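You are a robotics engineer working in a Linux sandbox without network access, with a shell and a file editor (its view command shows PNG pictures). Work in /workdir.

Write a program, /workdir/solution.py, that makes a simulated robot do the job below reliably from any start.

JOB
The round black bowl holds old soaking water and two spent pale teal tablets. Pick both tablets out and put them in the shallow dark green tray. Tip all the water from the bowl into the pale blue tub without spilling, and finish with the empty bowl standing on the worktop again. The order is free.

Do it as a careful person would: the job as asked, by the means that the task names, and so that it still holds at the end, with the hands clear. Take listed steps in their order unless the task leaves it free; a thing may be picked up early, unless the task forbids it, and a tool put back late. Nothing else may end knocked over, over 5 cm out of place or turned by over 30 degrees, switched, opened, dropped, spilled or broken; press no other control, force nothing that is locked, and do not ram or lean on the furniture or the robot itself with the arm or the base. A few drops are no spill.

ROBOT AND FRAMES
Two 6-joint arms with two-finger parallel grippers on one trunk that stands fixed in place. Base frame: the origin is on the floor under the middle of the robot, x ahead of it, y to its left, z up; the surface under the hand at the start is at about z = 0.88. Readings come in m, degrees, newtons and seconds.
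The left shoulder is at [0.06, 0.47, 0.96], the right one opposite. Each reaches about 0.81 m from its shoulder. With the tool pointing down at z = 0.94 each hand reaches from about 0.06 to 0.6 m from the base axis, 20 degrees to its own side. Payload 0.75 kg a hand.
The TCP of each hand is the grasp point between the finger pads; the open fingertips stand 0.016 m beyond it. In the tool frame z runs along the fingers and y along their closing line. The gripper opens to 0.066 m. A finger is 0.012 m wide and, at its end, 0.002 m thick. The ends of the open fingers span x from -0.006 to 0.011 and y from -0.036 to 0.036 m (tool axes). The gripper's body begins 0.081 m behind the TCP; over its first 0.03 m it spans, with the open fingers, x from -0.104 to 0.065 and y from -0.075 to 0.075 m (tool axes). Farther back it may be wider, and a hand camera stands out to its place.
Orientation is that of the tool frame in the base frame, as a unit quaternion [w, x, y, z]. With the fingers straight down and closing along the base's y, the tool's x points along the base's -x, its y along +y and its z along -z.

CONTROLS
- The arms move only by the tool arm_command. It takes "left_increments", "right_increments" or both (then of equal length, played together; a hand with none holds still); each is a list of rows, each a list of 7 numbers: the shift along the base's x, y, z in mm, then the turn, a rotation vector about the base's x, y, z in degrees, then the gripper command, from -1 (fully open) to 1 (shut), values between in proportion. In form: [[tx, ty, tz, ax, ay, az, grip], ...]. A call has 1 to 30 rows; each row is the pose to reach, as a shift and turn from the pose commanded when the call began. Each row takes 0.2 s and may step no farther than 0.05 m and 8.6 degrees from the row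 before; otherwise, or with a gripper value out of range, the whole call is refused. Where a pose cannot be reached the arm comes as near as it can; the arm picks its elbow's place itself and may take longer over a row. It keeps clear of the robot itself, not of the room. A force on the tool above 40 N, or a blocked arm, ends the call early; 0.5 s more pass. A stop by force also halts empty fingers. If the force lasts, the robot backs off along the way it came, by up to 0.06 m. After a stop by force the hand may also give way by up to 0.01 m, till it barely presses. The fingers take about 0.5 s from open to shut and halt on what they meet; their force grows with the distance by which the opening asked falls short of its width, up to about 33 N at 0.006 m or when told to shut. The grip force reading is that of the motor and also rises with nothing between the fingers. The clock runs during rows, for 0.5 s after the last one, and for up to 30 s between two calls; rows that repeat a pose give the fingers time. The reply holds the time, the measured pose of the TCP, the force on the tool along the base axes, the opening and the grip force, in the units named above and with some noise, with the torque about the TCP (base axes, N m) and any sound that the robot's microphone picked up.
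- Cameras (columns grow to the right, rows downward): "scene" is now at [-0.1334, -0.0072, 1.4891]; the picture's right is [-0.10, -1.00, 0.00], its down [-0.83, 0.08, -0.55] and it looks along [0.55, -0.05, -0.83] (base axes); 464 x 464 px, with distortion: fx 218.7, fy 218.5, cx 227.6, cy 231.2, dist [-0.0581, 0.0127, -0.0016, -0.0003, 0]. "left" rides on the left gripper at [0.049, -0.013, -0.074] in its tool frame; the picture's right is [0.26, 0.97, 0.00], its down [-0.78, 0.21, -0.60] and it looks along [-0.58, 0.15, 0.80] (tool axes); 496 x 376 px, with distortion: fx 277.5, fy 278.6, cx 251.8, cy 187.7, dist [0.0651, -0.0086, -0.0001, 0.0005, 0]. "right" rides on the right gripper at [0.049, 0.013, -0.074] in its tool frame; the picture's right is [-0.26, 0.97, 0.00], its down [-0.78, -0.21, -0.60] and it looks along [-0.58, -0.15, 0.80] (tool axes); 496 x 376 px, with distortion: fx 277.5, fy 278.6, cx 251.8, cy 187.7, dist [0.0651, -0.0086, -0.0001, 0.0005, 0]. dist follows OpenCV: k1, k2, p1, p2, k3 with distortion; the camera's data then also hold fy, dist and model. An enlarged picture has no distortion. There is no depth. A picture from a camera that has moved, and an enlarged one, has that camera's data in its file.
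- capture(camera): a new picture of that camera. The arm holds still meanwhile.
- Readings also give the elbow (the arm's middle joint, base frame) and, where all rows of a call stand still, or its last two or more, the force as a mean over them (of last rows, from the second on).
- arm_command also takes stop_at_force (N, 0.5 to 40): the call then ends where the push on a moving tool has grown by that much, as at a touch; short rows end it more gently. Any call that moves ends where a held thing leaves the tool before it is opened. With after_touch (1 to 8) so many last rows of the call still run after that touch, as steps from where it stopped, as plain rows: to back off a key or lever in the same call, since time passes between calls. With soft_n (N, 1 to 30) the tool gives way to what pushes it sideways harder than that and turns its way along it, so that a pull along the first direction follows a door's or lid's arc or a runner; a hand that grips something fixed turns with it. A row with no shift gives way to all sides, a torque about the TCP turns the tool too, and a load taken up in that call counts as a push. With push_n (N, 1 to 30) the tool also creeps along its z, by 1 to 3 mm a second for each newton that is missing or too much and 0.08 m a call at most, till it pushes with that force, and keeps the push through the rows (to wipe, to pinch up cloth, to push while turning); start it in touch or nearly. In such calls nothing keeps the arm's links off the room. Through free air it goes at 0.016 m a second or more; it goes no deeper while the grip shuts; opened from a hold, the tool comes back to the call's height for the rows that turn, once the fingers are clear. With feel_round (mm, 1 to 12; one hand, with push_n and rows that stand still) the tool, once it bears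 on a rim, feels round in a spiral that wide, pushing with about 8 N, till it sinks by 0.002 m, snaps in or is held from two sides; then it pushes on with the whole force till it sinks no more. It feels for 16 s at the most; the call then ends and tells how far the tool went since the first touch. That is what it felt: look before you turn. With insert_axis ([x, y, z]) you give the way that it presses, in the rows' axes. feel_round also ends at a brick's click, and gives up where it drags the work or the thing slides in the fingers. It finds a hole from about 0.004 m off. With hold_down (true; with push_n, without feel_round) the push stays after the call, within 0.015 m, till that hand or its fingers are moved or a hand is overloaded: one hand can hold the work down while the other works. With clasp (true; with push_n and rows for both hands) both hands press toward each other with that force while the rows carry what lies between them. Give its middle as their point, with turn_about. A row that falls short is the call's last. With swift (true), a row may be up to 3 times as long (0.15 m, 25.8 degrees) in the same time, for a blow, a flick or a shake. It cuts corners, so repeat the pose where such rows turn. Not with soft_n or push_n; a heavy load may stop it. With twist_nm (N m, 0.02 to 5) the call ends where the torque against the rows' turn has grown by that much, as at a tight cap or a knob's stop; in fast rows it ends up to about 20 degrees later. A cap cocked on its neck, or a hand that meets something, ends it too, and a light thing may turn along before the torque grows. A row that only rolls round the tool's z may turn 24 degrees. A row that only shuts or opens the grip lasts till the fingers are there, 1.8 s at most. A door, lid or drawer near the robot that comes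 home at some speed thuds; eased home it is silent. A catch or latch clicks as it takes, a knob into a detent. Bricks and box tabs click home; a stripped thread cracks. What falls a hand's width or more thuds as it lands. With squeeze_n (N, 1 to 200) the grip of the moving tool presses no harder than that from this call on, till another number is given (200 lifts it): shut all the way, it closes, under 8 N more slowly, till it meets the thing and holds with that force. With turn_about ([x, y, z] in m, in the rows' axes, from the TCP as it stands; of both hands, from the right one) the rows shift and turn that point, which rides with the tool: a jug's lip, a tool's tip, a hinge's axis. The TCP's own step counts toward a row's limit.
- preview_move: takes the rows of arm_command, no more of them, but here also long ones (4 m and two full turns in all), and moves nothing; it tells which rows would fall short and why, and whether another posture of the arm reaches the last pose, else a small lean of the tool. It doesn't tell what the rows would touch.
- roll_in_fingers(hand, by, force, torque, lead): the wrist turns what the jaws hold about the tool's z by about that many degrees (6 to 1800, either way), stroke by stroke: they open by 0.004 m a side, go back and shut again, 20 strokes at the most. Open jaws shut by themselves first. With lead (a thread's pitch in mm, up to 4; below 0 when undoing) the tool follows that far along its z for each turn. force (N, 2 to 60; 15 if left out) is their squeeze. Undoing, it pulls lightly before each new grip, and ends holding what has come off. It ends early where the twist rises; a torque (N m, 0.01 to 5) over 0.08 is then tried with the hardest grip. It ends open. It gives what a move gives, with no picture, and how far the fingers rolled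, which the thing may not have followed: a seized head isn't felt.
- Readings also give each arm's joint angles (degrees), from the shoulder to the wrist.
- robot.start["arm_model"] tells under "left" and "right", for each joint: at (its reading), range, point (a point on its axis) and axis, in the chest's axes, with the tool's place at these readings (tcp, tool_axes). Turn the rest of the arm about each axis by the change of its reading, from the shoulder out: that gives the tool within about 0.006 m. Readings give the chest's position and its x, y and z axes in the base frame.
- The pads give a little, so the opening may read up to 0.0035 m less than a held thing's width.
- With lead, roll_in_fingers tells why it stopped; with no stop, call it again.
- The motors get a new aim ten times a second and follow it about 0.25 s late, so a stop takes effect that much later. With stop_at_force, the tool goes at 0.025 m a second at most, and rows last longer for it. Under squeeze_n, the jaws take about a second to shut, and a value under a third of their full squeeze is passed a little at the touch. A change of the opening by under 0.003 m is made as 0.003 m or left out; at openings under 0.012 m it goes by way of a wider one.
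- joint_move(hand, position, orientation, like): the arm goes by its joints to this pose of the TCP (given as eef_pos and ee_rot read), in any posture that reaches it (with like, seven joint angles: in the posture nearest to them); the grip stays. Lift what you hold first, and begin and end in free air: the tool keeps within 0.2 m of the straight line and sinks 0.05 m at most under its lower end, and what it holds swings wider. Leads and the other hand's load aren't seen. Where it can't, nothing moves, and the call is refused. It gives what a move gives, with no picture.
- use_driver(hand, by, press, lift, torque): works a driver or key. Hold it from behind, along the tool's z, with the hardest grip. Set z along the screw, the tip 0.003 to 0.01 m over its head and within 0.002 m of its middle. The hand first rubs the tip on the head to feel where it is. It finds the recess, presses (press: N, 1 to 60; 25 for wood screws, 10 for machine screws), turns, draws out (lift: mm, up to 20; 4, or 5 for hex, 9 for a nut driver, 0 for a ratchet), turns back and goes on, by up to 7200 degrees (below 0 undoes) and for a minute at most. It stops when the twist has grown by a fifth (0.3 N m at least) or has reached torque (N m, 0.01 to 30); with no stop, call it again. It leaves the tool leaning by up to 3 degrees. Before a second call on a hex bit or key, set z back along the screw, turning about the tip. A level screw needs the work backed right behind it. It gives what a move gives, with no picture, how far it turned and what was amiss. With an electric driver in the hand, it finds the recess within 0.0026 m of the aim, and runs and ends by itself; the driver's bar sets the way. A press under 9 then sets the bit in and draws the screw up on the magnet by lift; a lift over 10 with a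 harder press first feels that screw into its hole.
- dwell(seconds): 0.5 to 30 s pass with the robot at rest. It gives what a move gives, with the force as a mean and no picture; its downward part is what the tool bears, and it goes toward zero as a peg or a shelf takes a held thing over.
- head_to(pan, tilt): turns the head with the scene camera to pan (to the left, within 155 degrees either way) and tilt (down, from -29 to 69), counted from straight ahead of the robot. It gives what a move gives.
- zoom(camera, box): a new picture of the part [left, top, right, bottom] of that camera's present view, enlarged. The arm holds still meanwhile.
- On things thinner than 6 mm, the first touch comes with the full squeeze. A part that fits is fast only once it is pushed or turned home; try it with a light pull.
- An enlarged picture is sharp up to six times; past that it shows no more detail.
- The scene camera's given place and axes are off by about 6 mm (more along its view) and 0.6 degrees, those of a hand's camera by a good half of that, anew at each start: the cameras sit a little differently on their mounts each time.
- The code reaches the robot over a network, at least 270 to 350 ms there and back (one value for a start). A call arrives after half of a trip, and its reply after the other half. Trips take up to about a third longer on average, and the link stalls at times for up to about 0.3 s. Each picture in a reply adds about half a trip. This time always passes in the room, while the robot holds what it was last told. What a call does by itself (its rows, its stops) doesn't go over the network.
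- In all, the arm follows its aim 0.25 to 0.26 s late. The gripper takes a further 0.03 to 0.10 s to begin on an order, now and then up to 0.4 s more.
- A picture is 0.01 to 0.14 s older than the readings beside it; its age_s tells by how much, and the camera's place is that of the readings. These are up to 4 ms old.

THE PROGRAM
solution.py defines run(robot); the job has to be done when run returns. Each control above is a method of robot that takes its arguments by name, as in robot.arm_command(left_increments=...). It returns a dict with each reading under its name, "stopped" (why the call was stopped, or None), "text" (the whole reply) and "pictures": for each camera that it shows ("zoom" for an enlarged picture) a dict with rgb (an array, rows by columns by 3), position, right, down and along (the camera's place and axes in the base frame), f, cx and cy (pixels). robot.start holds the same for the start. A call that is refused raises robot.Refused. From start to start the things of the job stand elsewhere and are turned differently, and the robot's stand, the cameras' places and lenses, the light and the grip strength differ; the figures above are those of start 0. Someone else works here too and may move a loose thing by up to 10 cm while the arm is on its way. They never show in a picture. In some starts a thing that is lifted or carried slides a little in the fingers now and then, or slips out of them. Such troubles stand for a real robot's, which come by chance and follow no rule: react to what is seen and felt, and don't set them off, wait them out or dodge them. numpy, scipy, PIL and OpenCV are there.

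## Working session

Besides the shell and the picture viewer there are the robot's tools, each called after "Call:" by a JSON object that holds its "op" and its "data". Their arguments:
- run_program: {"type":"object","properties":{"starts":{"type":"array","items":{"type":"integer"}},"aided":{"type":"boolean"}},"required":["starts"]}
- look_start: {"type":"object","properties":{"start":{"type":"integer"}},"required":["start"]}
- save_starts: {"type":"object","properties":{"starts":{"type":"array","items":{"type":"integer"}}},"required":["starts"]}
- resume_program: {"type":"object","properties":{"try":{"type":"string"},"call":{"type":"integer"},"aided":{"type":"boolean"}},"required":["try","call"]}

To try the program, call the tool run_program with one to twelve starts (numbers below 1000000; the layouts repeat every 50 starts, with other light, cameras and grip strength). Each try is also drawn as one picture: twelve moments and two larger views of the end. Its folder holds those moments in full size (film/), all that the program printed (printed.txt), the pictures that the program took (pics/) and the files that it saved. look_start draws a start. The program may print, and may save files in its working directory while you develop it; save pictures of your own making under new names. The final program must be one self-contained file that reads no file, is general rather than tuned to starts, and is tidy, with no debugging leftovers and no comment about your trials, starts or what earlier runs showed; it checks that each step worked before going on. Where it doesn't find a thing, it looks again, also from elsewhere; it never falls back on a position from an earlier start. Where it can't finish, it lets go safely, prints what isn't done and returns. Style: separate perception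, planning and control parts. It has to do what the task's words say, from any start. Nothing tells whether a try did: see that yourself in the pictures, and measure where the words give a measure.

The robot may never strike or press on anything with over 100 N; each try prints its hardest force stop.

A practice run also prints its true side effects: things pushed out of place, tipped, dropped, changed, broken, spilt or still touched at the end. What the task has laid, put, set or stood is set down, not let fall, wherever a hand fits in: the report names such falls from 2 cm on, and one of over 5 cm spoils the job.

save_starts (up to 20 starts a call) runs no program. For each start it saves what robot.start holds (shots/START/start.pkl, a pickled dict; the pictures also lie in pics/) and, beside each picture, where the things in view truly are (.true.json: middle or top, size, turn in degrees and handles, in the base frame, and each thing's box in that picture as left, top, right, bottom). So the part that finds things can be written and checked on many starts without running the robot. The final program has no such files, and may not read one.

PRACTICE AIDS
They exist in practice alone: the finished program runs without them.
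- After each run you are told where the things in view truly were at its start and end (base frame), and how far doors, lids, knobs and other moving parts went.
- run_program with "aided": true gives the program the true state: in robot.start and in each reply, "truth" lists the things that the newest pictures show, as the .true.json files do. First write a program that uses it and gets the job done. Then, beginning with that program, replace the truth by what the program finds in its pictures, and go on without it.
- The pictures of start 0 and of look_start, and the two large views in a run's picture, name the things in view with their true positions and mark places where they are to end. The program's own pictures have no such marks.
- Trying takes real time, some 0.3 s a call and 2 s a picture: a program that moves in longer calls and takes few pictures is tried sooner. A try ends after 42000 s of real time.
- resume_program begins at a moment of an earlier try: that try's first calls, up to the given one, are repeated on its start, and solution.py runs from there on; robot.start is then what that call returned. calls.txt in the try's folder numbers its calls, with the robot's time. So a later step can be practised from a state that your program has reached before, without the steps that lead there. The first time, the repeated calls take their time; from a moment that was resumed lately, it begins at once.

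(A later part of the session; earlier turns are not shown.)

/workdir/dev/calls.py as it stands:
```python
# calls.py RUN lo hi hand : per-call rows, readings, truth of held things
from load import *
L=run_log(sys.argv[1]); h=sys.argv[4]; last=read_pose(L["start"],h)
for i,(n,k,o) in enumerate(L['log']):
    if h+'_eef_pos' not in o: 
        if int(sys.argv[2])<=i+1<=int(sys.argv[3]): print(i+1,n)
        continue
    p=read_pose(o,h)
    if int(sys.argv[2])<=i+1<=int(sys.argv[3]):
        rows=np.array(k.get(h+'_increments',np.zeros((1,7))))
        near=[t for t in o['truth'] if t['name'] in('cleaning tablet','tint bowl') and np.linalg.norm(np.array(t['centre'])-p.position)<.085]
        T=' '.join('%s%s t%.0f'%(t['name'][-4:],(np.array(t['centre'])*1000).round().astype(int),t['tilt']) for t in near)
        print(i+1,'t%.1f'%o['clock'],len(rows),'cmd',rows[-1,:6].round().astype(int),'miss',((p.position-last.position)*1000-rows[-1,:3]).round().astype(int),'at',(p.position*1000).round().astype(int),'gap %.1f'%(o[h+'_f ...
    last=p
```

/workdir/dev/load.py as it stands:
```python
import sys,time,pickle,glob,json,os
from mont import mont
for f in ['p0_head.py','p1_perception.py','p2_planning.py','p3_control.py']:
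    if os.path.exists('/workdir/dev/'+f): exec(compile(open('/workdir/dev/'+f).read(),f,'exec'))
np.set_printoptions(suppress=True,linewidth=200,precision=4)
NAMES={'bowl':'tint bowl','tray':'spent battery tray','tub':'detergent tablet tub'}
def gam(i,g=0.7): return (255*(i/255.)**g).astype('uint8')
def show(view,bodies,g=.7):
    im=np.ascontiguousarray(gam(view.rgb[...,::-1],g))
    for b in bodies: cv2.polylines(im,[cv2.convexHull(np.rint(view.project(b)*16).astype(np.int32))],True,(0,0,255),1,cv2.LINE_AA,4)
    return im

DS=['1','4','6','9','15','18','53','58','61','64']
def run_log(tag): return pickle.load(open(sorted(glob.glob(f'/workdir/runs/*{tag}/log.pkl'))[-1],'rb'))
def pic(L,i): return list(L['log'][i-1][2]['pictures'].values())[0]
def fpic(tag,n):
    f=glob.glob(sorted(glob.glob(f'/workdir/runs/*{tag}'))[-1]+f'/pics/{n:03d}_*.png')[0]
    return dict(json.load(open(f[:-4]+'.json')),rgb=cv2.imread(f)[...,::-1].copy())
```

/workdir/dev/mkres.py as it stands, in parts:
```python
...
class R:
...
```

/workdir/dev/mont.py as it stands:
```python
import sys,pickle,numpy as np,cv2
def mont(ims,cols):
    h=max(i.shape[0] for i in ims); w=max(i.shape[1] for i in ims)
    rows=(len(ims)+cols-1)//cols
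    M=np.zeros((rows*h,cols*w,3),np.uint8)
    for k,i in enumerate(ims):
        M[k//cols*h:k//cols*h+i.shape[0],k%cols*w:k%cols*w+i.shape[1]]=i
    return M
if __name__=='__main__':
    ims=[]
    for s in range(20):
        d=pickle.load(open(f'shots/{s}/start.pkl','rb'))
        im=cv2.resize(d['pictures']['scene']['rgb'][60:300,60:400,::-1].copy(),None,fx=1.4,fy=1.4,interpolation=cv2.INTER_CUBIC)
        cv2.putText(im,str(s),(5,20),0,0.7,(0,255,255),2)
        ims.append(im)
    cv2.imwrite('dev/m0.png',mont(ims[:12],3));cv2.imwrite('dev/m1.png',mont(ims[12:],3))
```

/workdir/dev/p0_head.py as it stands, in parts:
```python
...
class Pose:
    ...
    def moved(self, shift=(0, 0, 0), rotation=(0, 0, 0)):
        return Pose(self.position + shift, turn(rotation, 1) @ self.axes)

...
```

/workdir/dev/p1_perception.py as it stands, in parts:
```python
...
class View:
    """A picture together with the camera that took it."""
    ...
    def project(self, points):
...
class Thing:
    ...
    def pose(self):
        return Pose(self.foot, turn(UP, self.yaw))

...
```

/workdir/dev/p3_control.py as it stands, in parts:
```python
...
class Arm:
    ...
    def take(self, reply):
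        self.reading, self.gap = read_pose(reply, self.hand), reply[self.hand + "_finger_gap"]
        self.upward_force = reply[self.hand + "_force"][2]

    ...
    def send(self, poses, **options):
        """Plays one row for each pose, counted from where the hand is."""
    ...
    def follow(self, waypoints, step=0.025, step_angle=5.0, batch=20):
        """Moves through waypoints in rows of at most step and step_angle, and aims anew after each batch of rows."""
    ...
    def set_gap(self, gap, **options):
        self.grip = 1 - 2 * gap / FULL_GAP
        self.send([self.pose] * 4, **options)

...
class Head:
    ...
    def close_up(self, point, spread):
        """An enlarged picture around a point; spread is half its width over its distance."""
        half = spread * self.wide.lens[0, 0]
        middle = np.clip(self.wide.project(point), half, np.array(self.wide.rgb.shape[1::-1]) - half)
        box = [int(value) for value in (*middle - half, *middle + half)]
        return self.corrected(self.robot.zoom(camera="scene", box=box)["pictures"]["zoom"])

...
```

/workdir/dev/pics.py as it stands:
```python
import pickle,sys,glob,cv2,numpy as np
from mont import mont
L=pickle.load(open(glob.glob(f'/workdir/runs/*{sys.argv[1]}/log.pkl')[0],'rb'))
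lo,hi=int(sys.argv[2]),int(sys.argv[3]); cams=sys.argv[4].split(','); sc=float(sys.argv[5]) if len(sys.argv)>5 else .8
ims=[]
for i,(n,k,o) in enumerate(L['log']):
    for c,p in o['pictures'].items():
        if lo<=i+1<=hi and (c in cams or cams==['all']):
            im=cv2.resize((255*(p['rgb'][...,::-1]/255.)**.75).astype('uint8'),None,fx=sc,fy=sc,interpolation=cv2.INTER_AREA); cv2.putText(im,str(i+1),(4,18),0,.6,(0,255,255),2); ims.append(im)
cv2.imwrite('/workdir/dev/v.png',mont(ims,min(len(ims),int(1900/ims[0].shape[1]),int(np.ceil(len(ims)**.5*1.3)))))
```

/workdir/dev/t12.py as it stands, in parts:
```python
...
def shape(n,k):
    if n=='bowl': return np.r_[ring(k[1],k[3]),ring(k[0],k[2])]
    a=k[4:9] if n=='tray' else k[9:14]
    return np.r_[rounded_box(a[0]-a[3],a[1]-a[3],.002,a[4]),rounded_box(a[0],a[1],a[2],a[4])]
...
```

```bash
cd /workdir/dev; python pics.py 025_start4 140 250 zoom 0.9; ls ../runs/025_start4/ ../runs/025_start4/film; cat ../runs/025_start4/printed.txt
```

```text
../runs/025_start4/:
calls.txt
film
film.png
log.pkl
pics
printed.txt
solution.py

../runs/025_start4/film:
00_0s.png
01_25s.png
02_45s.png
03_63s.png
04_87s.png
05_116s.png
06_147s.png
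07_184s.png
08_233s.png
09_276s.png
10_342s.png
11_404s.png
Done.
```

View /workdir/dev/v.png

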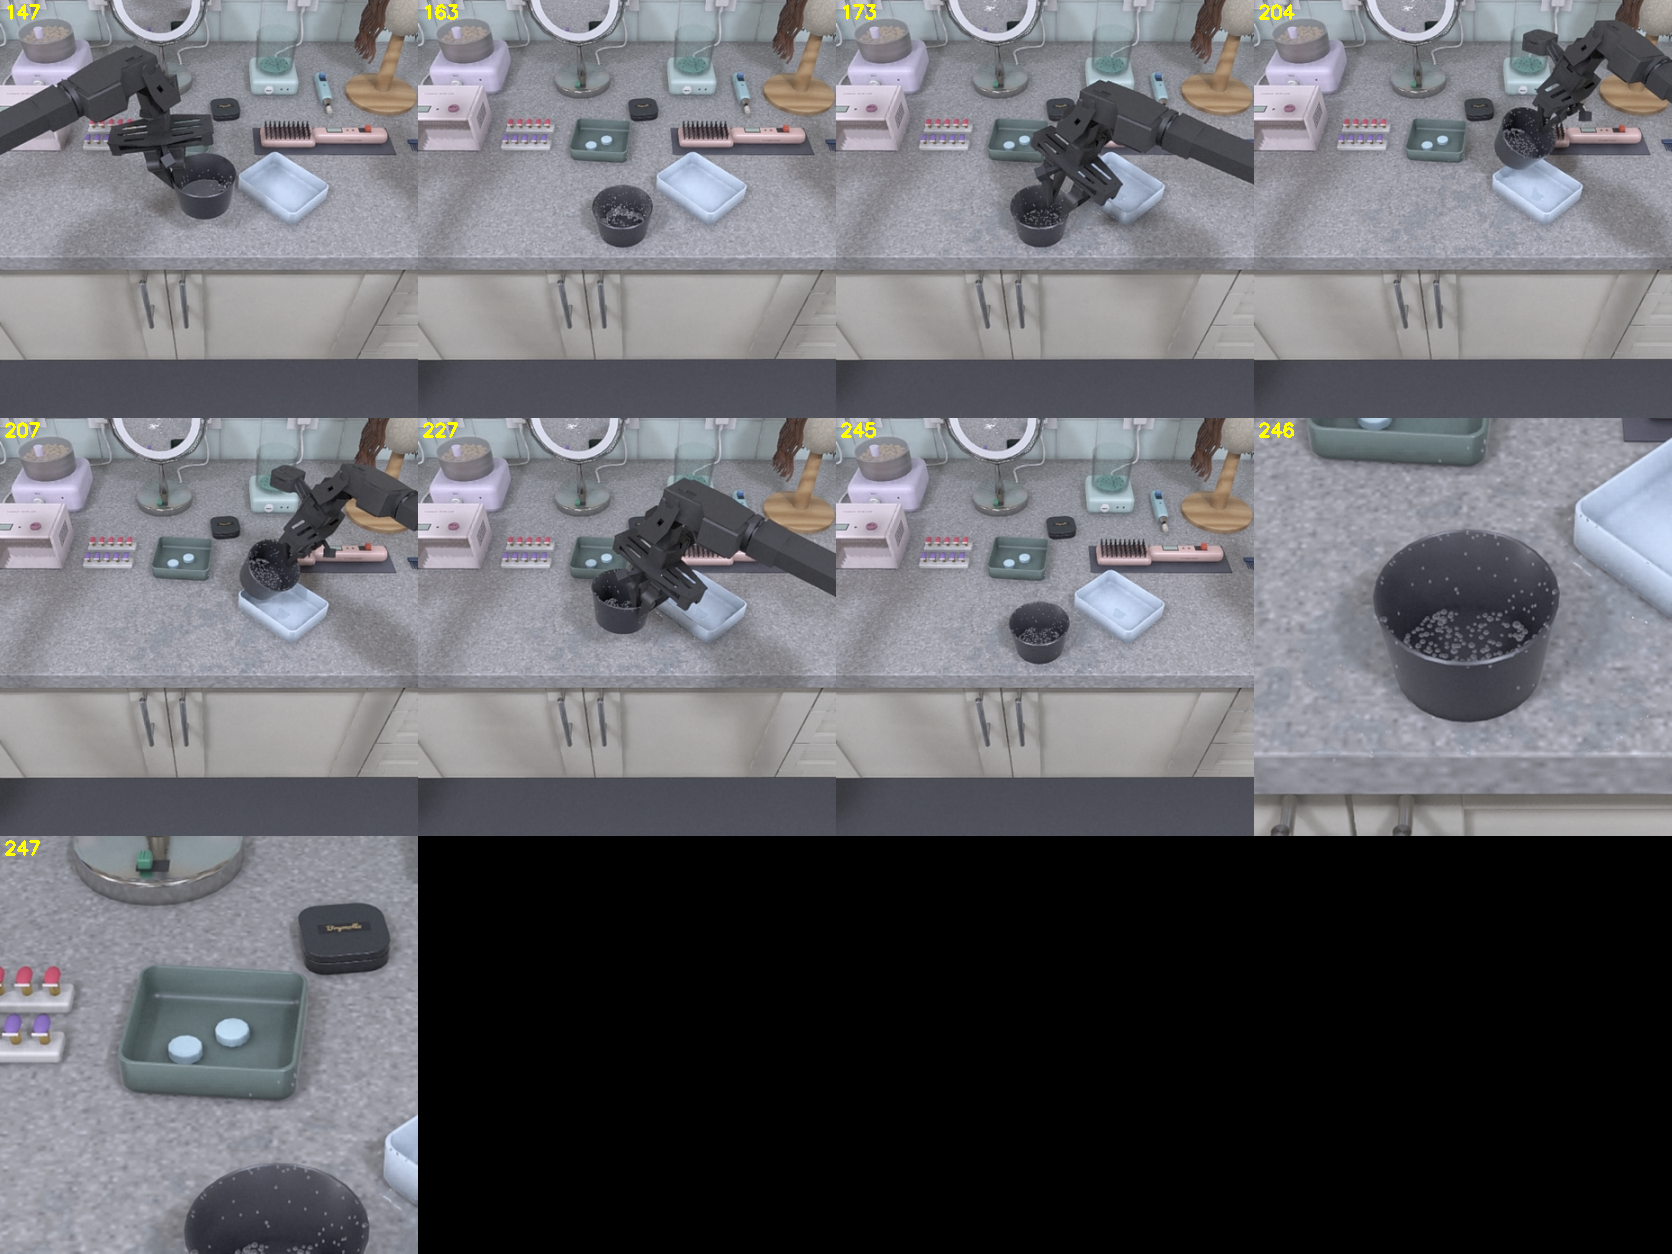

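```bash
cd /workdir/dev; cat > t53.py <<'E'
# t53.py RUN lo hi : enlarged crops round the bowl in every picture of a range of calls
from load import *
from mont import mont
L=run_log(sys.argv[1]); lo,hi=int(sys.argv[2]),int(sys.argv[3]); R=float(sys.argv[4]) if len(sys.argv)>4 else .11
ims=[]; b=None; clock=0
for i,(n,k,o) in enumerate(L['log']):
    clock=o.get('clock',clock)
    for t in o.get('truth',[]):
        if t['name']=='tint bowl': b=np.array(t['centre'])
    for c,p in o['pictures'].items():
        if lo<=i+1<=hi and b is not None and c!='scene':
            v=View(p); m=v.project(b); r=R*v.lens[0,0]/np.linalg.norm(b-v.pose.position)
            if not(0<m[0]<p['rgb'].shape[1] and 0<m[1]<p['rgb'].shape[0]): continue
            s=190/r; M=np.array([[s,0,190-s*m[0]],[0,s,190-s*m[1]]])
            im=cv2.warpAffine((255*(p['rgb'][...,::-1]/255.)**.75).astype('uint8'),M,(380,380),flags=cv2.INTER_CUBIC)
            cv2.putText(im,'%d t%.0f'%(i+1,clock),(4,18),0,.6,(0,255,255),2); ims.append(im)
cv2.imwrite('v.png',mont(ims,min(5,len(ims))))
E
python t53.py 025_start4 100 205; sed -n 100,175p ../runs/025_start4/calls.txt | cut -c1-60 | awk '{printf "%s ; ", $0}' | cut -c1-2500
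```

```text
100 154.7 s arm_command ; 101 156.1 s arm_command ; 102 157.6 s arm_command ; 103 159.0 s arm_command ; 104 160.5 s arm_command ; 105 162.0 s arm_command ; 106 163.4 s arm_command ; 107 164.9 s arm_command ; 108 166.4 s arm_command ; 109 166.8 s capture ; 110 169.1 s arm_command ; 111 170.3 s arm_command ; 112 171.6 s arm_command ; 113 172.9 s arm_command ; 114 174.2 s arm_command ; 115 175.5 s arm_command ; 116 176.7 s arm_command ; 117 178.0 s arm_command ; 118 179.8 s arm_command ; 119 182.4 s arm_command ; 120 184.1 s arm_command ; 121 185.4 s arm_command ; 122 187.6 s arm_command ; 123 187.9 s capture ; 124 195.7 s arm_command ; 125 196.0 s capture ; 126 200.8 s arm_command ; 127 202.8 s arm_command ; 128 204.3 s arm_command ; 129 204.6 s capture ; 130 205.9 s zoom ; 131 207.7 s arm_command ; 132 208.9 s arm_command ; 133 210.2 s arm_command ; 134 211.5 s arm_command ; 135 212.7 s arm_command ; 136 214.0 s arm_command ; 137 215.2 s arm_command ; 138 216.5 s arm_command ; 139 217.7 s arm_command ; 140 219.6 s arm_command ; 141 222.1 s arm_command ; 142 223.5 s arm_command ; 143 225.4 s arm_command ; 144 227.4 s arm_command ; 145 229.2 s arm_command ; 146 230.7 s arm_command ; 147 231.0 s zoom ; 148 233.2 s arm_command ; 149 234.4 s arm_command ; 150 235.7 s arm_command ; 151 236.9 s arm_command ; 152 238.2 s arm_command ; 153 239.5 s arm_command ; 154 240.7 s arm_command ; 155 242.0 s arm_command ; 156 243.3 s arm_command ; 157 244.6 s arm_command ; 158 246.5 s arm_command ; 159 248.7 s arm_command ; 160 250.2 s arm_command ; 161 251.5 s arm_command ; 162 256.4 s arm_command ; 163 256.8 s zoom ; 164 261.9 s arm_command ; 165 262.2 s capture ; 166 268.4 s arm_command ; 167 272.5 s arm_command ; 168 272.8 s capture ; 169 275.9 s arm_command ; 170 280.3 s arm_command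 ; 171 281.8 s arm_command ; 172 282.1 s capture ; 173 283.0 s zoom ; 174 284.9 s arm_command ; 175 286.1 s arm_command ; 
```

View /workdir/dev/v.png

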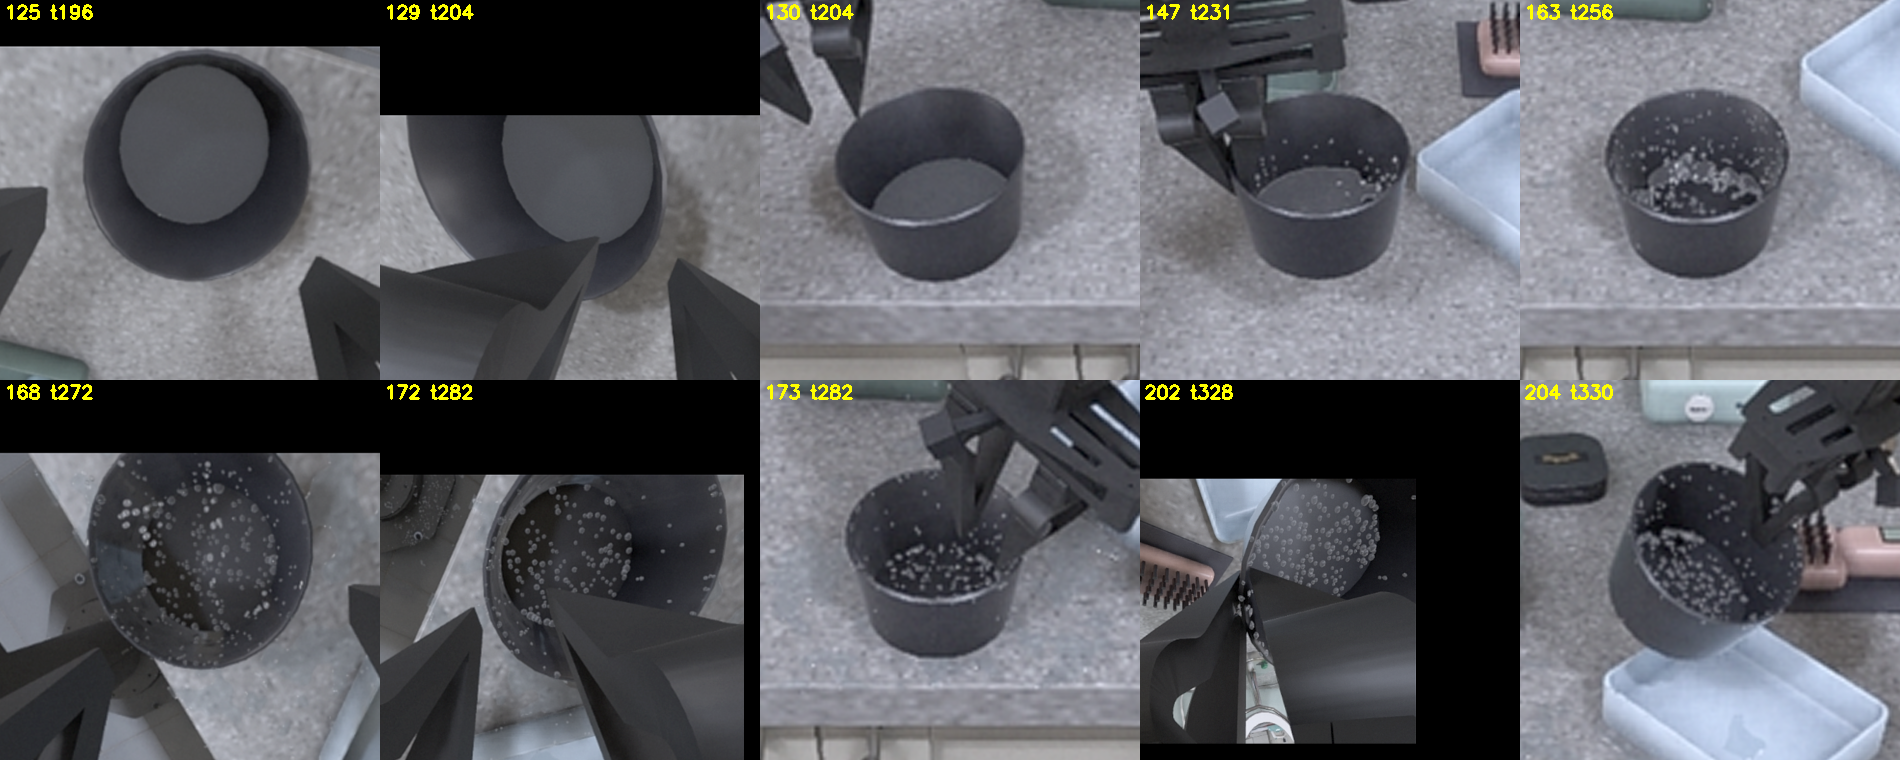

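```bash
cd /workdir/dev; python - <<'E'
import glob,pickle
for f in sorted(glob.glob('/workdir/runs/*/log.pkl')):
    try: L=pickle.load(open(f,'rb'))
    except Exception as e: continue
    if 'notes' not in L: continue
    n=[(i,s.split()[0]) for i,s in L['notes'] if s.split()[0] in('bring_bowl_nearer','take_bowl','pour','stand_bowl') ]
    if n: print(f.split('/')[-2],' '.join('%s@%d'%(s[:5],i) for i,s in n))
E
```

```text
012_start0 take_@172 pour@185 stand@203
012_start1 take_@136 pour@149 stand@171
012_start3 take_@155 pour@168 stand@190
012_start4 take_@146 take_@164 stand@183 bring@185 take_@189 take_@200
012_start6 take_@124 take_@151 pour@165 stand@184
013_start3 pour@33
014_start1 take_@133 pour@172 stand@208
014_start16 take_@137 pour@173 stand@208
014_start2 take_@124 take_@135 take_@146
014_start3 take_@132 pour@165 stand@170 stand@173 stand@176 stand@179
014_start4 take_@104 take_@123 stand@141 bring@143 take_@167 pour@202 stand@227
014_start7 take_@107 take_@132 pour@165 stand@183
017_start1 take_@136 pour@178 stand@207
017_start2 take_@132 pour@175 stand@205
017_start3 take_@142 pour@186 stand@214
017_start7 take_@142 pour@187 stand@220
018_start3 stand@34
025_start10 take_@139 pour@166 stand@198
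025_start4 take_@123 take_@140 stand@161 bring@163 take_@184 pour@213 stand@242
025_start5 take_@138 pour@167 stand@198
025_start6 take_@137 pour@163 stand@193
025_start8 take_@136 pour@165 stand@202
025_start9 take_@178 pour@202 stand@228
```

```bash
cd /workdir/dev; cat > t54.py <<'E'
# t54.py RUN.. : the bowl in every picture between its first lift and the pour
from load import *
from mont import mont
ims=[]
for tag in sys.argv[1:]:
    L=run_log(tag); b=None; clock=0; t0=None
    for i,(n,k,o) in enumerate(L['log']):
        clock=o.get('clock',clock); stop=False
        for t in o.get('truth',[]):
            if t['name']=='tint bowl':
                b=np.array(t['centre']); stop=t['tilt']>50
                if b[2]>.93 and t0 is None: t0=clock
        if stop: break
        for c,p in o['pictures'].items():
            if t0 and c!='scene':
                v=View(p); m=v.project(b); r=.075*v.lens[0,0]/np.linalg.norm(b-v.pose.position)
                if not(0<m[0]<p['rgb'].shape[1] and 0<m[1]<p['rgb'].shape[0]): continue
                s=118/r; M=np.array([[s,0,118-s*m[0]],[0,s,118-s*m[1]]])
                im=cv2.warpAffine((255*(p['rgb'][...,::-1]/255.)**.7).astype('uint8'),M,(236,236),flags=cv2.INTER_CUBIC)
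                cv2.putText(im,'%s %d +%.0fs'%(tag.replace('_start','/'),i+1,clock-t0),(4,14),0,.5,(0,255,255),1); ims.append(im)
cv2.imwrite('v.png',mont(ims,min(8,len(ims))))
E
python t54.py 012_start4 012_start6 014_start4 014_start7 025_start10 025_start5 025_start6 025_start8 025_start9 017_start1 017_start3
```

```text
(no output)
```

View /workdir/dev/v.png

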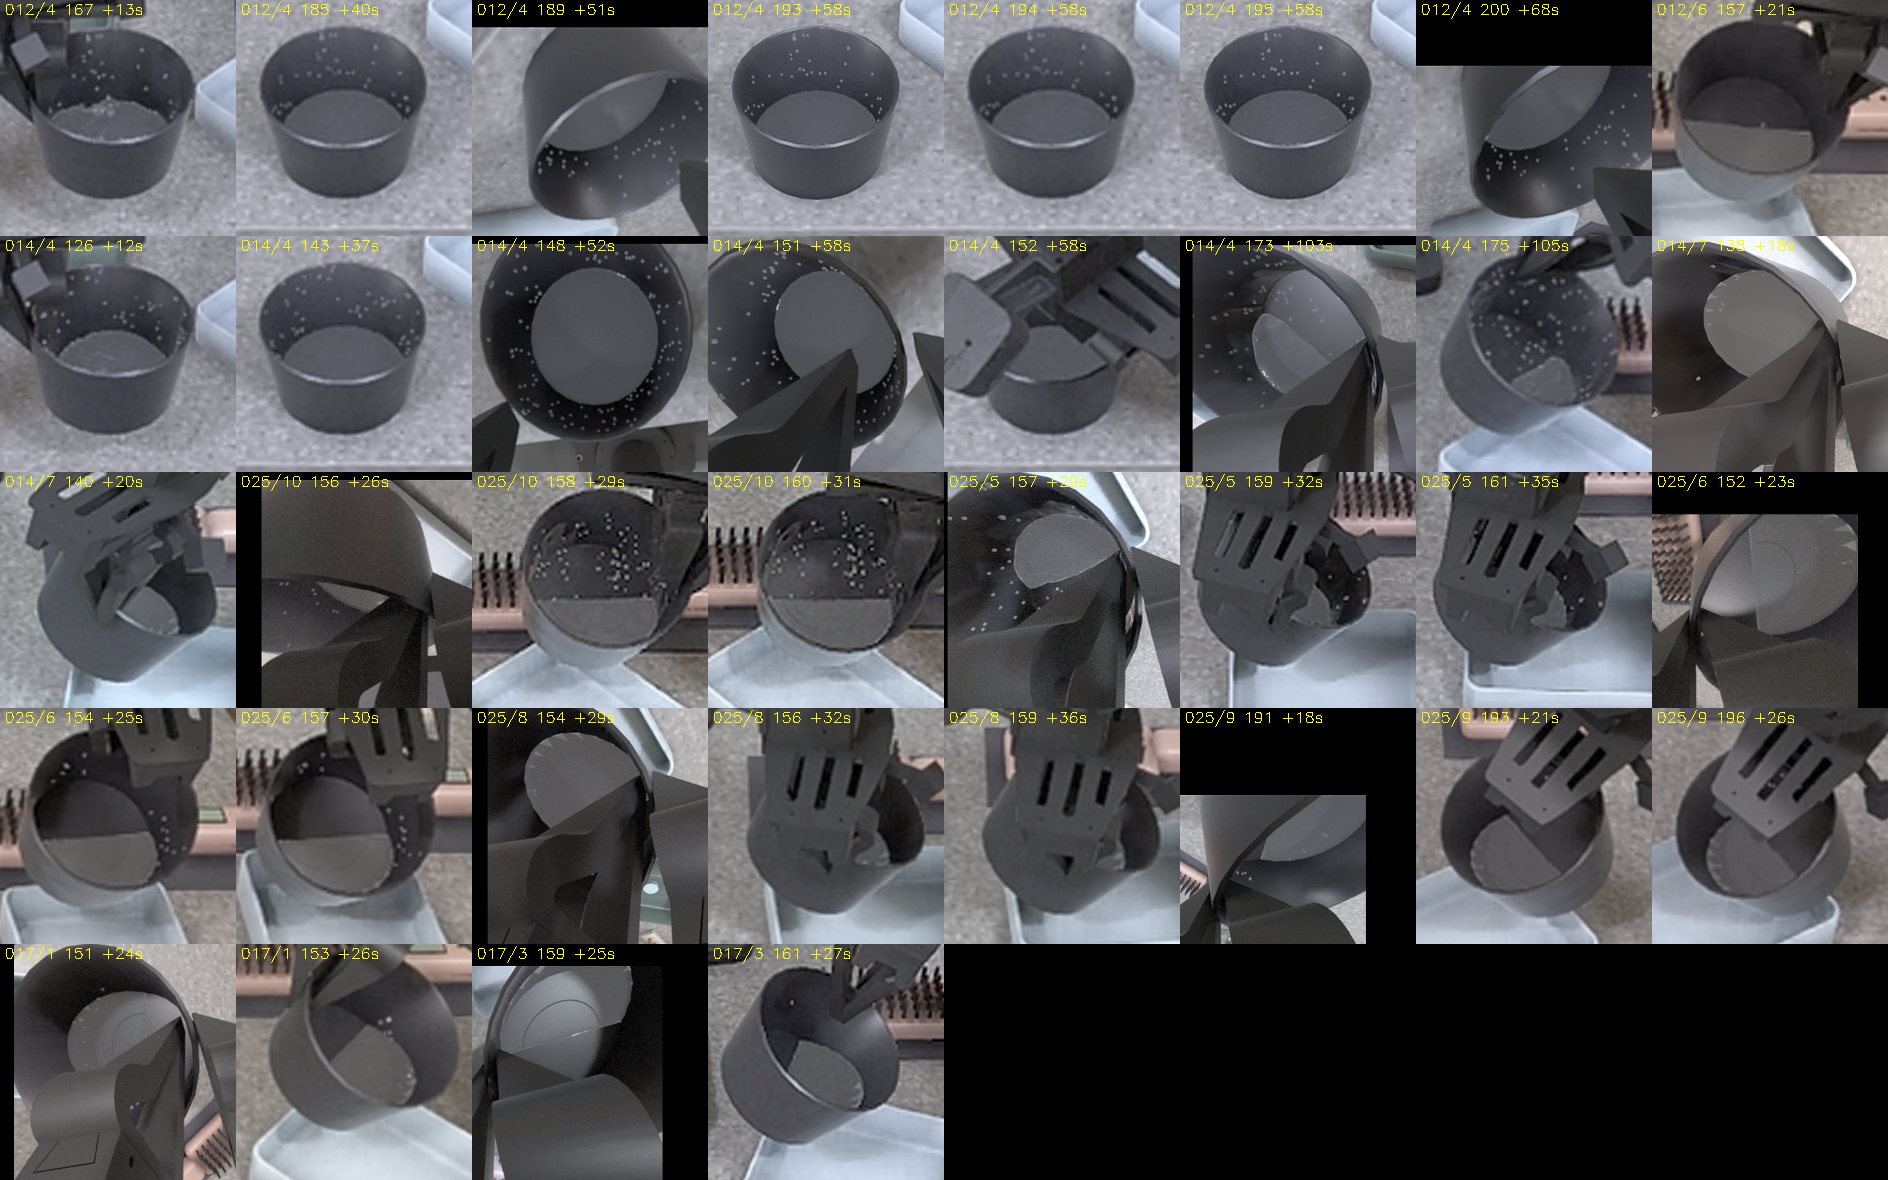

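```bash
cd /workdir/dev; cat mkres.py; cat s_var.py; cat mk.sh; python calls.py 025_start4 131 140 left
```

```text
# mkres.py RUN CALL snippet.py : builds solution.py = parts + dev_log + state of that run at that call + snippet (defines go(J))
import sys,pickle,glob,zlib,base64,numpy as np,io,contextlib
d=sorted(glob.glob(f'/workdir/runs/*{sys.argv[1]}'))[-1]; N=int(sys.argv[2]); L=pickle.load(open(d+'/log.pkl','rb'))
G={'__name__':'old'}; import types; m=types.ModuleType('old'); sys.modules['old']=m; G=m.__dict__
exec(compile(open(d+'/solution.py').read(),'old','exec'),G)
class End(BaseException): pass
class R:
    class Refused(Exception): pass
    start=L['start']; i=0
    def __getattr__(s,n):
        def f(**k):
            if s.i>=N: raise End
            assert L['log'][s.i][0]==n
            s.i+=1; return L['log'][s.i-1][2]
        return f
G['LOG']=G['Logged'](R()); J=G['Job'](G['LOG'])
try:
    with contextlib.redirect_stdout(io.StringIO()): J.do()
except End: pass
P=lambda p:None if p is None else (p.position,p.axes)
last={}
for n,k,o in L['log'][:N]: last.update({a:b for a,b in o.items() if a.startswith(('left_','right_'))})
wide=[o for n,k,o in L['log'][:N] if n=='capture' and k['camera']=='scene'][-1]['pictures']['scene']
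S=dict(start=L['start'],last=last,wide=wide,vessels={n:(v.foot,v.yaw) for n,v in J.scene.vessels.items()},tablets=[t.foot for t in J.scene.tablets],
  grain=J.worktop.grain.astype('float16'),bare=J.worktop.bare,eye=J.worktop.eye,offset=J.head.offset,hold=P(J.hold),carrier=J.carrier and J.carrier.hand,
  arms={a.hand:([(P(r),P(c)) for r,c in a.calibration.looks],a.calibration.offsets,a.calibration.unexplained,a.reach.shoulder,P(a.mount),a.mount_support,a.grip,a.parked) for a in J.arms},flags=(J.tablets_placed,J.poured,J.bowl_stands,J.setbacks),boxes=[k['box'] for n,k,o in L['log'][:N] if n=='zoom'])
src=''.join(open(f'/workdir/dev/{f}').read() for f in ['p0_head.py','p1_perception.py','p2_planning.py','p3_control.py','dev_log.py'])
src+='\nimport zlib,base64\nS=pickle.loads(zlib.decompress(base64.b64decode(%r)))\n'%base64.b64encode(zlib.compress(pickle.dumps(S)))
src+='''
def _run(robot):
    robot.start=S['start']; J=Job(robot)
    for a in J.arms:
        a.take(S['last']); c=a.calibration; looks,c.offsets,c.unexplained,a.reach.shoulder,m,a.mount_support,a.grip,a.parked=S['arms'][a.hand]; a.mount=Pose(*m); c.looks=[(Pose(*r),Pose(*q)) for r,q in looks]
        if a.hand==S['carrier']: J.carrier=a
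    J.hold=S['hold'] and Pose(*S['hold'])
    J.worktop=WorktopMap.__new__(WorktopMap); J.worktop.__dict__.update(grain=S['grain'].astype('float32'),bare=S['bare'],eye=S['eye'])
    J.head.offset,J.head.bare=S['offset'],S['bare']; J.head.wide=J.head.corrected(S['wide'])
    J.scene=Scene({n:Thing(n,*v) for n,v in S['vessels'].items()},J.worktop); J.scene.tablets=[Thing('tablet',f) for f in S['tablets']]
    J.tablets_placed,J.poured,J.bowl_stands,J.setbacks=S['flags']
    try: go(J)
    except (Trouble,robot.Refused) as e: print('trouble',e)
'''+open(sys.argv[3]).read()
open('/workdir/solution.py','w').write(src); print(len(src),S['carrier'],S['vessels'])
def go(J):
    import os
    q='/workdir/dev/queue.txt'; lines=open(q).read().split('\n'); open(q,'w').write('\n'.join(lines[1:])); print(lines[0])
    V=eval('dict(%s)'%lines[0]); arm=J.carrier
    def N(): J.head.close_up(J.scene.vessels['tub'].foot+[-.02,-.03,0],.27)
    bowls=plan_pour(J.scene,arm.reach,J.hold,bearing(J.carried_bowl.axes[:,0])).pose; tools=bowls@J.hold
    def at(t):
        i=min(int(t//3),len(TILTS)-2); s=(t-TILTS[i])/3; a,b=tools[i],tools[i+1]
        return a.moved(s*(b.position-a.position)+V.get('up',0)*UP,s*turn_between(a.axes,b.axes))
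    arm.go(at(33),tolerance=.004,step=.005)
    t0=33
    for t1,rows in V['legs']:
        arm.send([at(t) for t in np.linspace(t0,t1,rows+1)[1:]]+[at(t1)]*(rows<30)); t0=t1
    J.robot.dwell(seconds=V.get('wait',2))
    J.right_bowl(); arm.follow([arm.pose.moved(unit((arm.reach.shoulder+[.3,0,0]-arm.pose.position)*[1,1,0])*.24+[0,0,.04])]); N()
#!/bin/bash
cd /workdir/dev; cat p0_head.py p1_perception.py p2_planning.py p3_control.py "$@" > ../solution.py
131 t207.7 2 cmd [ 0 -2 -8  1  1 -1] miss [0 2 5] at [399 218 985] gap 26.0 F [-2  2  2]   
132 t208.9 2 cmd [ 0 -1 -8  0  1  0] miss [ 0 -1 -1] at [399 216 976] gap 26.0 F [-1  1  4] bowl[397 169 910] t0  
133 t210.2 2 cmd [ 1  1 -8  0  0  0] miss [-1  0  2] at [398 216 970] gap 26.0 F [ 4 -2  7] bowl[397 169 910] t0  
134 t211.5 2 cmd [ 1  0 -8  0  0  0] miss [0 0 0] at [399 217 962] gap 26.0 F [ 3 -3  7] bowl[397 169 910] t0  
135 t212.7 2 cmd [ 0  0 -8  0  0  0] miss [0 0 0] at [399 217 954] gap 26.0 F [ 3 -3  7] bowl[397 169 910] t0  
136 t214.0 2 cmd [ 0  0 -7  0  0  0] miss [ 0 -1  0] at [400 216 946] gap 26.0 F [ 3 -2  7] bowl[397 169 910] t0  
137 t215.2 2 cmd [ 0  1 -4  0  0  0] miss [-1  1 -1] at [399 218 941] gap 26.0 F [ 4 -3  6] bowl[397 169 910] t0  
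138 t216.5 2 cmd [ 1  0 -3  0  0  0] miss [-1  1  1] at [399 218 939] gap 26.0 F [-1  0  6] bowl[397 169 910] t0  
139 t217.7 2 cmd [ 1 -1 -3  0  0  0] miss [1 0 1] at [400 217 936] gap 26.0 F [0 0 5] bowl[397 169 910] t0  
140 t219.6 4 cmd [0 0 0 0 0 0] miss [ 1 -1 -1] at [401 217 935] gap 2.2 F [ 3 -2  8] bowl[405 168 911] t1  
```

```bash
cd /workdir/dev; cat > s_sl.py <<'E'
def go(J):
    q='/workdir/dev/queue.txt'; lines=open(q).read().split('\n'); open(q,'w').write('\n'.join(lines[1:])); print(lines[0])
    V=eval('dict(%s)'%lines[0]); arm=J.arms[0]; R=J.robot
    calls=pickle.load(open('/workdir/dev/calls4.pkl','rb'))
    def N(): J.head.close_up(arm.pose.position+[0,-.048,-.02],.12)
    for i in range(140,163):
        n,k=calls[i-1]
        if n!='arm_command': continue
        if i==140 and V.get('soft'):
            arm.set_gap(0.,squeeze_n=V['soft']); arm.set_gap(0.); N()
        arm.take(R.arm_command(**k))
        if i in V['at']: N()
    for _ in range(3):
        R.dwell(seconds=8); J.head.close_up(np.array([.4,.025,.92]),.12)
E
python - <<'E'
import pickle
L=pickle.load(open('/workdir/runs/025_start4/log.pkl','rb'))
pickle.dump([(n,k) for n,k,o in L['log']],open('/workdir/dev/calls4.pkl','wb'))
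print(L['log'][139][1])
E
printf 'at=(140,141,142,143,144,145,146,148,152,157,158,159,161)\nsoft=3,at=(140,141,142,143,144,145,146,148,152,157,158,159,161)\n' > queue.txt; python mkres.py 025_start4 139 s_sl.py
```

```text
{'left_increments': [[np.float64(-0.000465578852582027), np.float64(0.00046429452563168105), np.float64(-0.0010395337103341618), np.float64(4.09692628073014e-05), np.float64(3.408315697356715e-06), np.float64(0.0001133555455994144), 1.0], [np.float64(-0.000465578852582027), np.float64(0.00046429452563168105), np.float64(-0.0010395337103341618), np.float64(4.09692628073014e-05), np.float64(3.408315697356715e-06), np.float64(0.0001133555455994144), 1.0], [np.float64(-0.000465578852582027), np.float64(0.00046429452563168105), np.float64(-0.0010395337103341618), np.float64(4.09692628073014e-05), np.float64(3.408315697356715e-06), np.float64(0.0001133555455994144), 1.0], [np.float64(-0.000465578852582027), np.float64(0.00046429452563168105), np.float64(-0.0010395337103341618), np.float64(4.09692628073014e-05), np.float64(3.408315697356715e-06), np.float64(0.0001133555455994144), 1.0]], 'squeeze_n': 200}
2877299 None {'bowl': (array([0.39723018, 0.17526036, 0.88      ]), np.float64(8.97030675158548e-07)), 'tray': (array([0.63319537, 0.08034249, 0.88      ]), np.float64(175.3962655809481)), 'tub': (array([ 0.4891233 , -0.11510145,  0.88      ]), np.float64(43.31406862691806))}
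```

Call:
{"op": "resume_program", "data": {"try": "025_start4", "call": 139, "aided": true}}

```text
start 4: the program ran to its end; ended at 291 s after 41 calls; force stops 0; side effects: none; picture: runs/026_start4/film.png
truly, at the start (base frame, m): cleaning tablet middle [0.382, 0.163, 0.888], turned -155.0 degrees; spent battery tray middle [0.639, 0.063, 0.895], turned 175.0 degrees; cleaning tablet middle [0.41, 0.177, 0.888], turned -155.0 degrees; tint bowl middle [0.396, 0.17, 0.91], turned -155.0 degrees; detergent tablet tub middle [0.489, -0.125, 0.897], turned -136.0 degrees; brush cup middle [0.498, -0.58, 0.928], turned 0.0 degrees; powder brush middle [0.47, -0.7, 0.888], turned 0.0 degrees; powder brush middle [0.47, -0.735, 0.888], turned 0.0 degrees; comb middle [0.633, -0.5, 0.883], turned -90.0 degrees; nail lamp start button middle [0.643, 0.365, 0.968], slid to -0.0 (shut 0.0, open 0.003); press-on nail holder middle [0.628, 0.23, 0.894], turned -90.0 degrees; heated hair brush switch middle [0.648, -0.321, 0.916], slid to -0.0 (shut 0.0, open 0.013)
truly, at the end (base frame, m): cleaning tablet middle [0.642, 0.06, 0.887], turned 148.0 degrees; spent battery tray middle [0.632, 0.071, 0.895], turned 175.0 degrees; cleaning tablet middle [0.623, 0.092, 0.887], turned 172.0 degrees; tint bowl middle [0.401, 0.022, 0.91], turned -144.0 degrees; detergent tablet tub middle [0.489, -0.125, 0.897], turned -136.0 degrees; brush cup middle [0.498, -0.58, 0.928], turned 0.0 degrees; powder brush middle [0.47, -0.7, 0.888], turned 0.0 degrees; powder brush middle [0.47, -0.735, 0.888], turned 0.0 degrees; nail lamp start button middle [0.643, 0.365, 0.968], slid to -0.0 (shut 0.0, open 0.003); nail polish cap middle [0.646, 0.565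, 0.936], turned -63.0 degrees; comb middle [0.633, -0.5, 0.883], turned -90.0 degrees
truly, parts that move: nail lamp start button slides from 0 (shut) to 3 (open) mm: -0 at the start, -0 to -0 on the way, -0 at the end; heated hair brush switch slides from 0 (shut) to 13 (open) mm: -0 at the start, -0 to -0 on the way, -0 at the end; powder compact lid turns from 0 (shut) to 125 (open) degrees: -0 at the start, -0 to -0 on the way, -0 at the end; make-up mirror switch slides from 0 (shut) to 13 (open) mm: 0 at the start, 0 to 0 on the way, 0 at the end; left vanity bench cupboard door turns from 0 (shut) to 94 (open) degrees: 0 at the start, 0 to 0 on the way, 0 at the end; make-up mirror head turns from 0 (shut) to 30 (open) degrees: 0 at the start, 0 to 0 on the way, 0 at the end; scrub disc turns from 0 (shut) to 360 (open) degrees: -0 at the start, -0 to -0 on the way, -0 at the end
at=(140,141,142,143,144,145,146,148,152,157,158,159,161)
```

```bash
cd /workdir/dev; cat > t55.py <<'E'
# t55.py RUN.. : all zooms of resumed runs, one block of rows per run
from load import *
from mont import mont
ims=[]
for tag in sys.argv[1:]:
    L=run_log(tag); clock=0
    for i,(n,k,o) in enumerate(L['log']):
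        clock=o.get('clock',clock)
        for c,p in o['pictures'].items():
            if c=='zoom':
                r=p['rgb']; h=r.shape[0]; r=r[h//6:h-h//6,h//6:h-h//6]
                im=cv2.resize((255*(r[...,::-1]/255.)**.7).astype('uint8'),(210,210),interpolation=cv2.INTER_AREA)
                cv2.putText(im,'%s %d t%.0f'%(tag[:3],i+1,clock),(4,14),0,.5,(0,255,255),1); ims.append(im)
    while len(ims)%9: ims.append(0*ims[0])
cv2.imwrite('v.png',mont(ims,9))
E
python t55.py 026_start4
```

```text
(no output)
```

View /workdir/dev/v.png

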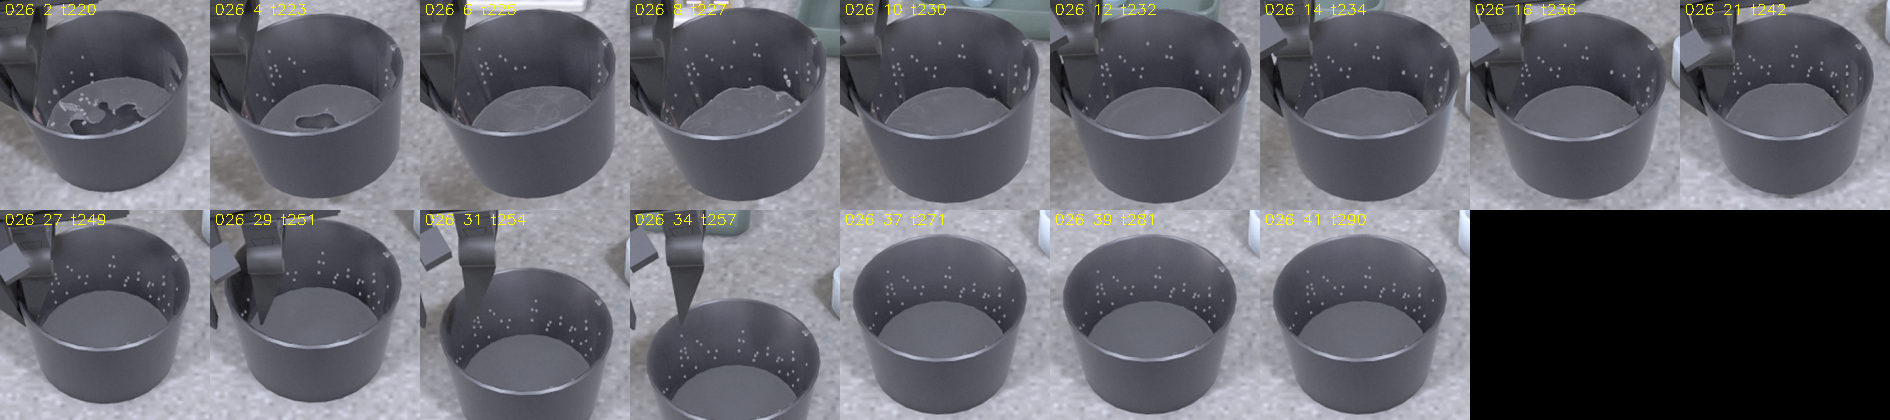

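Call:
{"op": "resume_program", "data": {"try": "025_start4", "call": 139, "aided": true}}

```text
start 4: the program ran to its end; ended at 296 s after 44 calls; force stops 0; side effects: none; picture: runs/027_start4/film.png
truly, at the start (base frame, m): cleaning tablet middle [0.382, 0.163, 0.888], turned -155.0 degrees; spent battery tray middle [0.639, 0.063, 0.895], turned 175.0 degrees; cleaning tablet middle [0.41, 0.177, 0.888], turned -155.0 degrees; tint bowl middle [0.396, 0.17, 0.91], turned -155.0 degrees; detergent tablet tub middle [0.489, -0.125, 0.897], turned -136.0 degrees; brush cup middle [0.498, -0.58, 0.928], turned 0.0 degrees; powder brush middle [0.47, -0.7, 0.888], turned 0.0 degrees; powder brush middle [0.47, -0.735, 0.888], turned 0.0 degrees; comb middle [0.633, -0.5, 0.883], turned -90.0 degrees; nail lamp start button middle [0.643, 0.365, 0.968], slid to -0.0 (shut 0.0, open 0.003); press-on nail holder middle [0.628, 0.23, 0.894], turned -90.0 degrees; heated hair brush switch middle [0.648, -0.321, 0.916], slid to -0.0 (shut 0.0, open 0.013)
truly, at the end (base frame, m): spent battery tray middle [0.632, 0.071, 0.895], turned 175.0 degrees; tint bowl middle [0.403, 0.019, 0.91], turned -144.0 degrees; detergent tablet tub middle [0.489, -0.125, 0.897], turned -136.0 degrees; brush cup middle [0.498, -0.58, 0.928], turned 0.0 degrees; powder brush middle [0.47, -0.7, 0.888], turned 0.0 degrees; powder brush middle [0.47, -0.735, 0.888], turned 0.0 degrees; nail polish cap middle [0.646, 0.565, 0.936], turned -63.0 degrees; comb middle [0.633, -0.5, 0.883], turned -90.0 degrees
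truly, parts that move: nail lamp start button slides from 0 (shut) to 3 (open) mm: -0 at the start, -0 to -0 on the way, -0 at the end; heated hair brush switch slides from 0 (shut) to 13 (open) mm: -0 at the start, -0 to -0 on the way, -0 at the end; powder compact lid turns from 0 (shut) to 125 (open) degrees: -0 at the start, -0 to -0 on the way, -0 at the end
soft=3,at=(140,141,142,143,144,145,146,148,152,157,158,159,161)
```

```bash
cd /workdir/dev; python t55.py 027_start4; python calls.py 027_start4 1 9 left
```

```text
1 t220.8 4 cmd [0 0 0 0 0 0] miss [ 0 -1 -2] at [401 217 934] gap 2.8 F [ 6 -4  7] bowl[405 169 911] t1  
2 t222.5 4 cmd [0 0 0 0 0 0] miss [0 0 0] at [401 217 934] gap 2.8 F [ 4 -3  8] bowl[405 169 911] t1  
3 zoom
4 t224.8 4 cmd [0 0 0 0 0 0] miss [0 0 0] at [401 217 934] gap 2.2 F [-1  1  4] bowl[405 169 911] t1  
5 zoom
6 t227.7 8 cmd [-1  0 76  0  0 -1] miss [ -1   1 -19] at [399 218 991] gap 2.2 F [  0   1 -11] bowl[403 169 958] t1  
7 zoom
8 t229.7 3 cmd [ 0 -1 20 -1 -2  0] miss [ 2 -1  0] at [ 401  216 1011] gap 2.2 F [ -2   0 -11] bowl[406 167 979] t1  
9 zoom
```

View /workdir/dev/v.png

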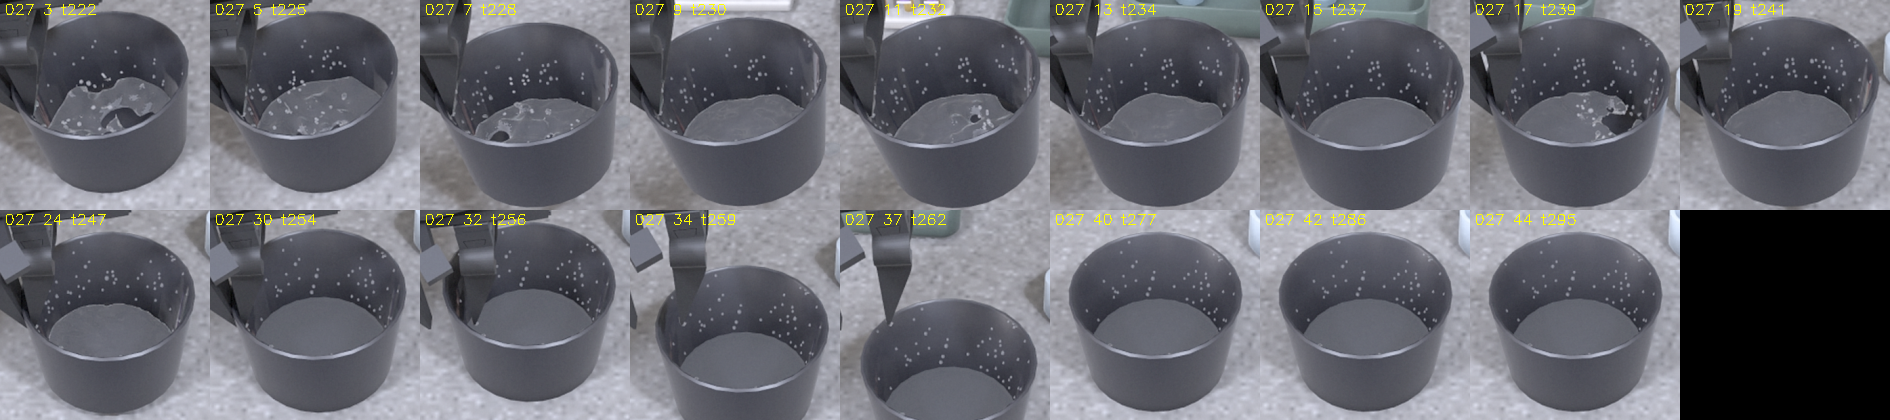

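```bash
cd /workdir/dev; cat > s_sl2.py <<'E'
def go(J):
    arm=J.arms[0]; R=J.robot
    def N(): J.head.close_up(arm.pose.position+[0,-.048,-.02],.12)
    def slow(shift,rows):
        p=arm.pose; arm.send([p.moved(np.array(shift)*(1-np.cos(np.pi*s))/2) for s in np.linspace(0,1,rows+1)[1:]])
    for g in (.012,.008,.005,.002,0.):
        arm.set_gap(g,squeeze_n=200); N()
    R.dwell(seconds=15); N()
    arm.set_gap(.016); N()
    R.dwell(seconds=10); N()
    arm.set_gap(0.); N()
    slow([0,0,.06],30); N()
    R.dwell(seconds=10); N()
    slow([0,-.08,0],30); N()
    slow([0,-.08,0],30); N()
    R.dwell(seconds=10); N()
    for _ in range(4): arm.follow([arm.pose.moved([0,.04,0])],step=.012)
    N()
    for _ in range(4): arm.follow([arm.pose.moved([0,-.04,0])],step=.012)
    N()
    R.dwell(seconds=10); N()
    R.dwell(seconds=10); N()
E
python mkres.py 025_start4 139 s_sl2.py
```

```text
2877426 None {'bowl': (array([0.39723018, 0.17526036, 0.88      ]), np.float64(8.97030675158548e-07)), 'tray': (array([0.63319537, 0.08034249, 0.88      ]), np.float64(175.3962655809481)), 'tub': (array([ 0.4891233 , -0.11510145,  0.88      ]), np.float64(43.31406862691806))}
```

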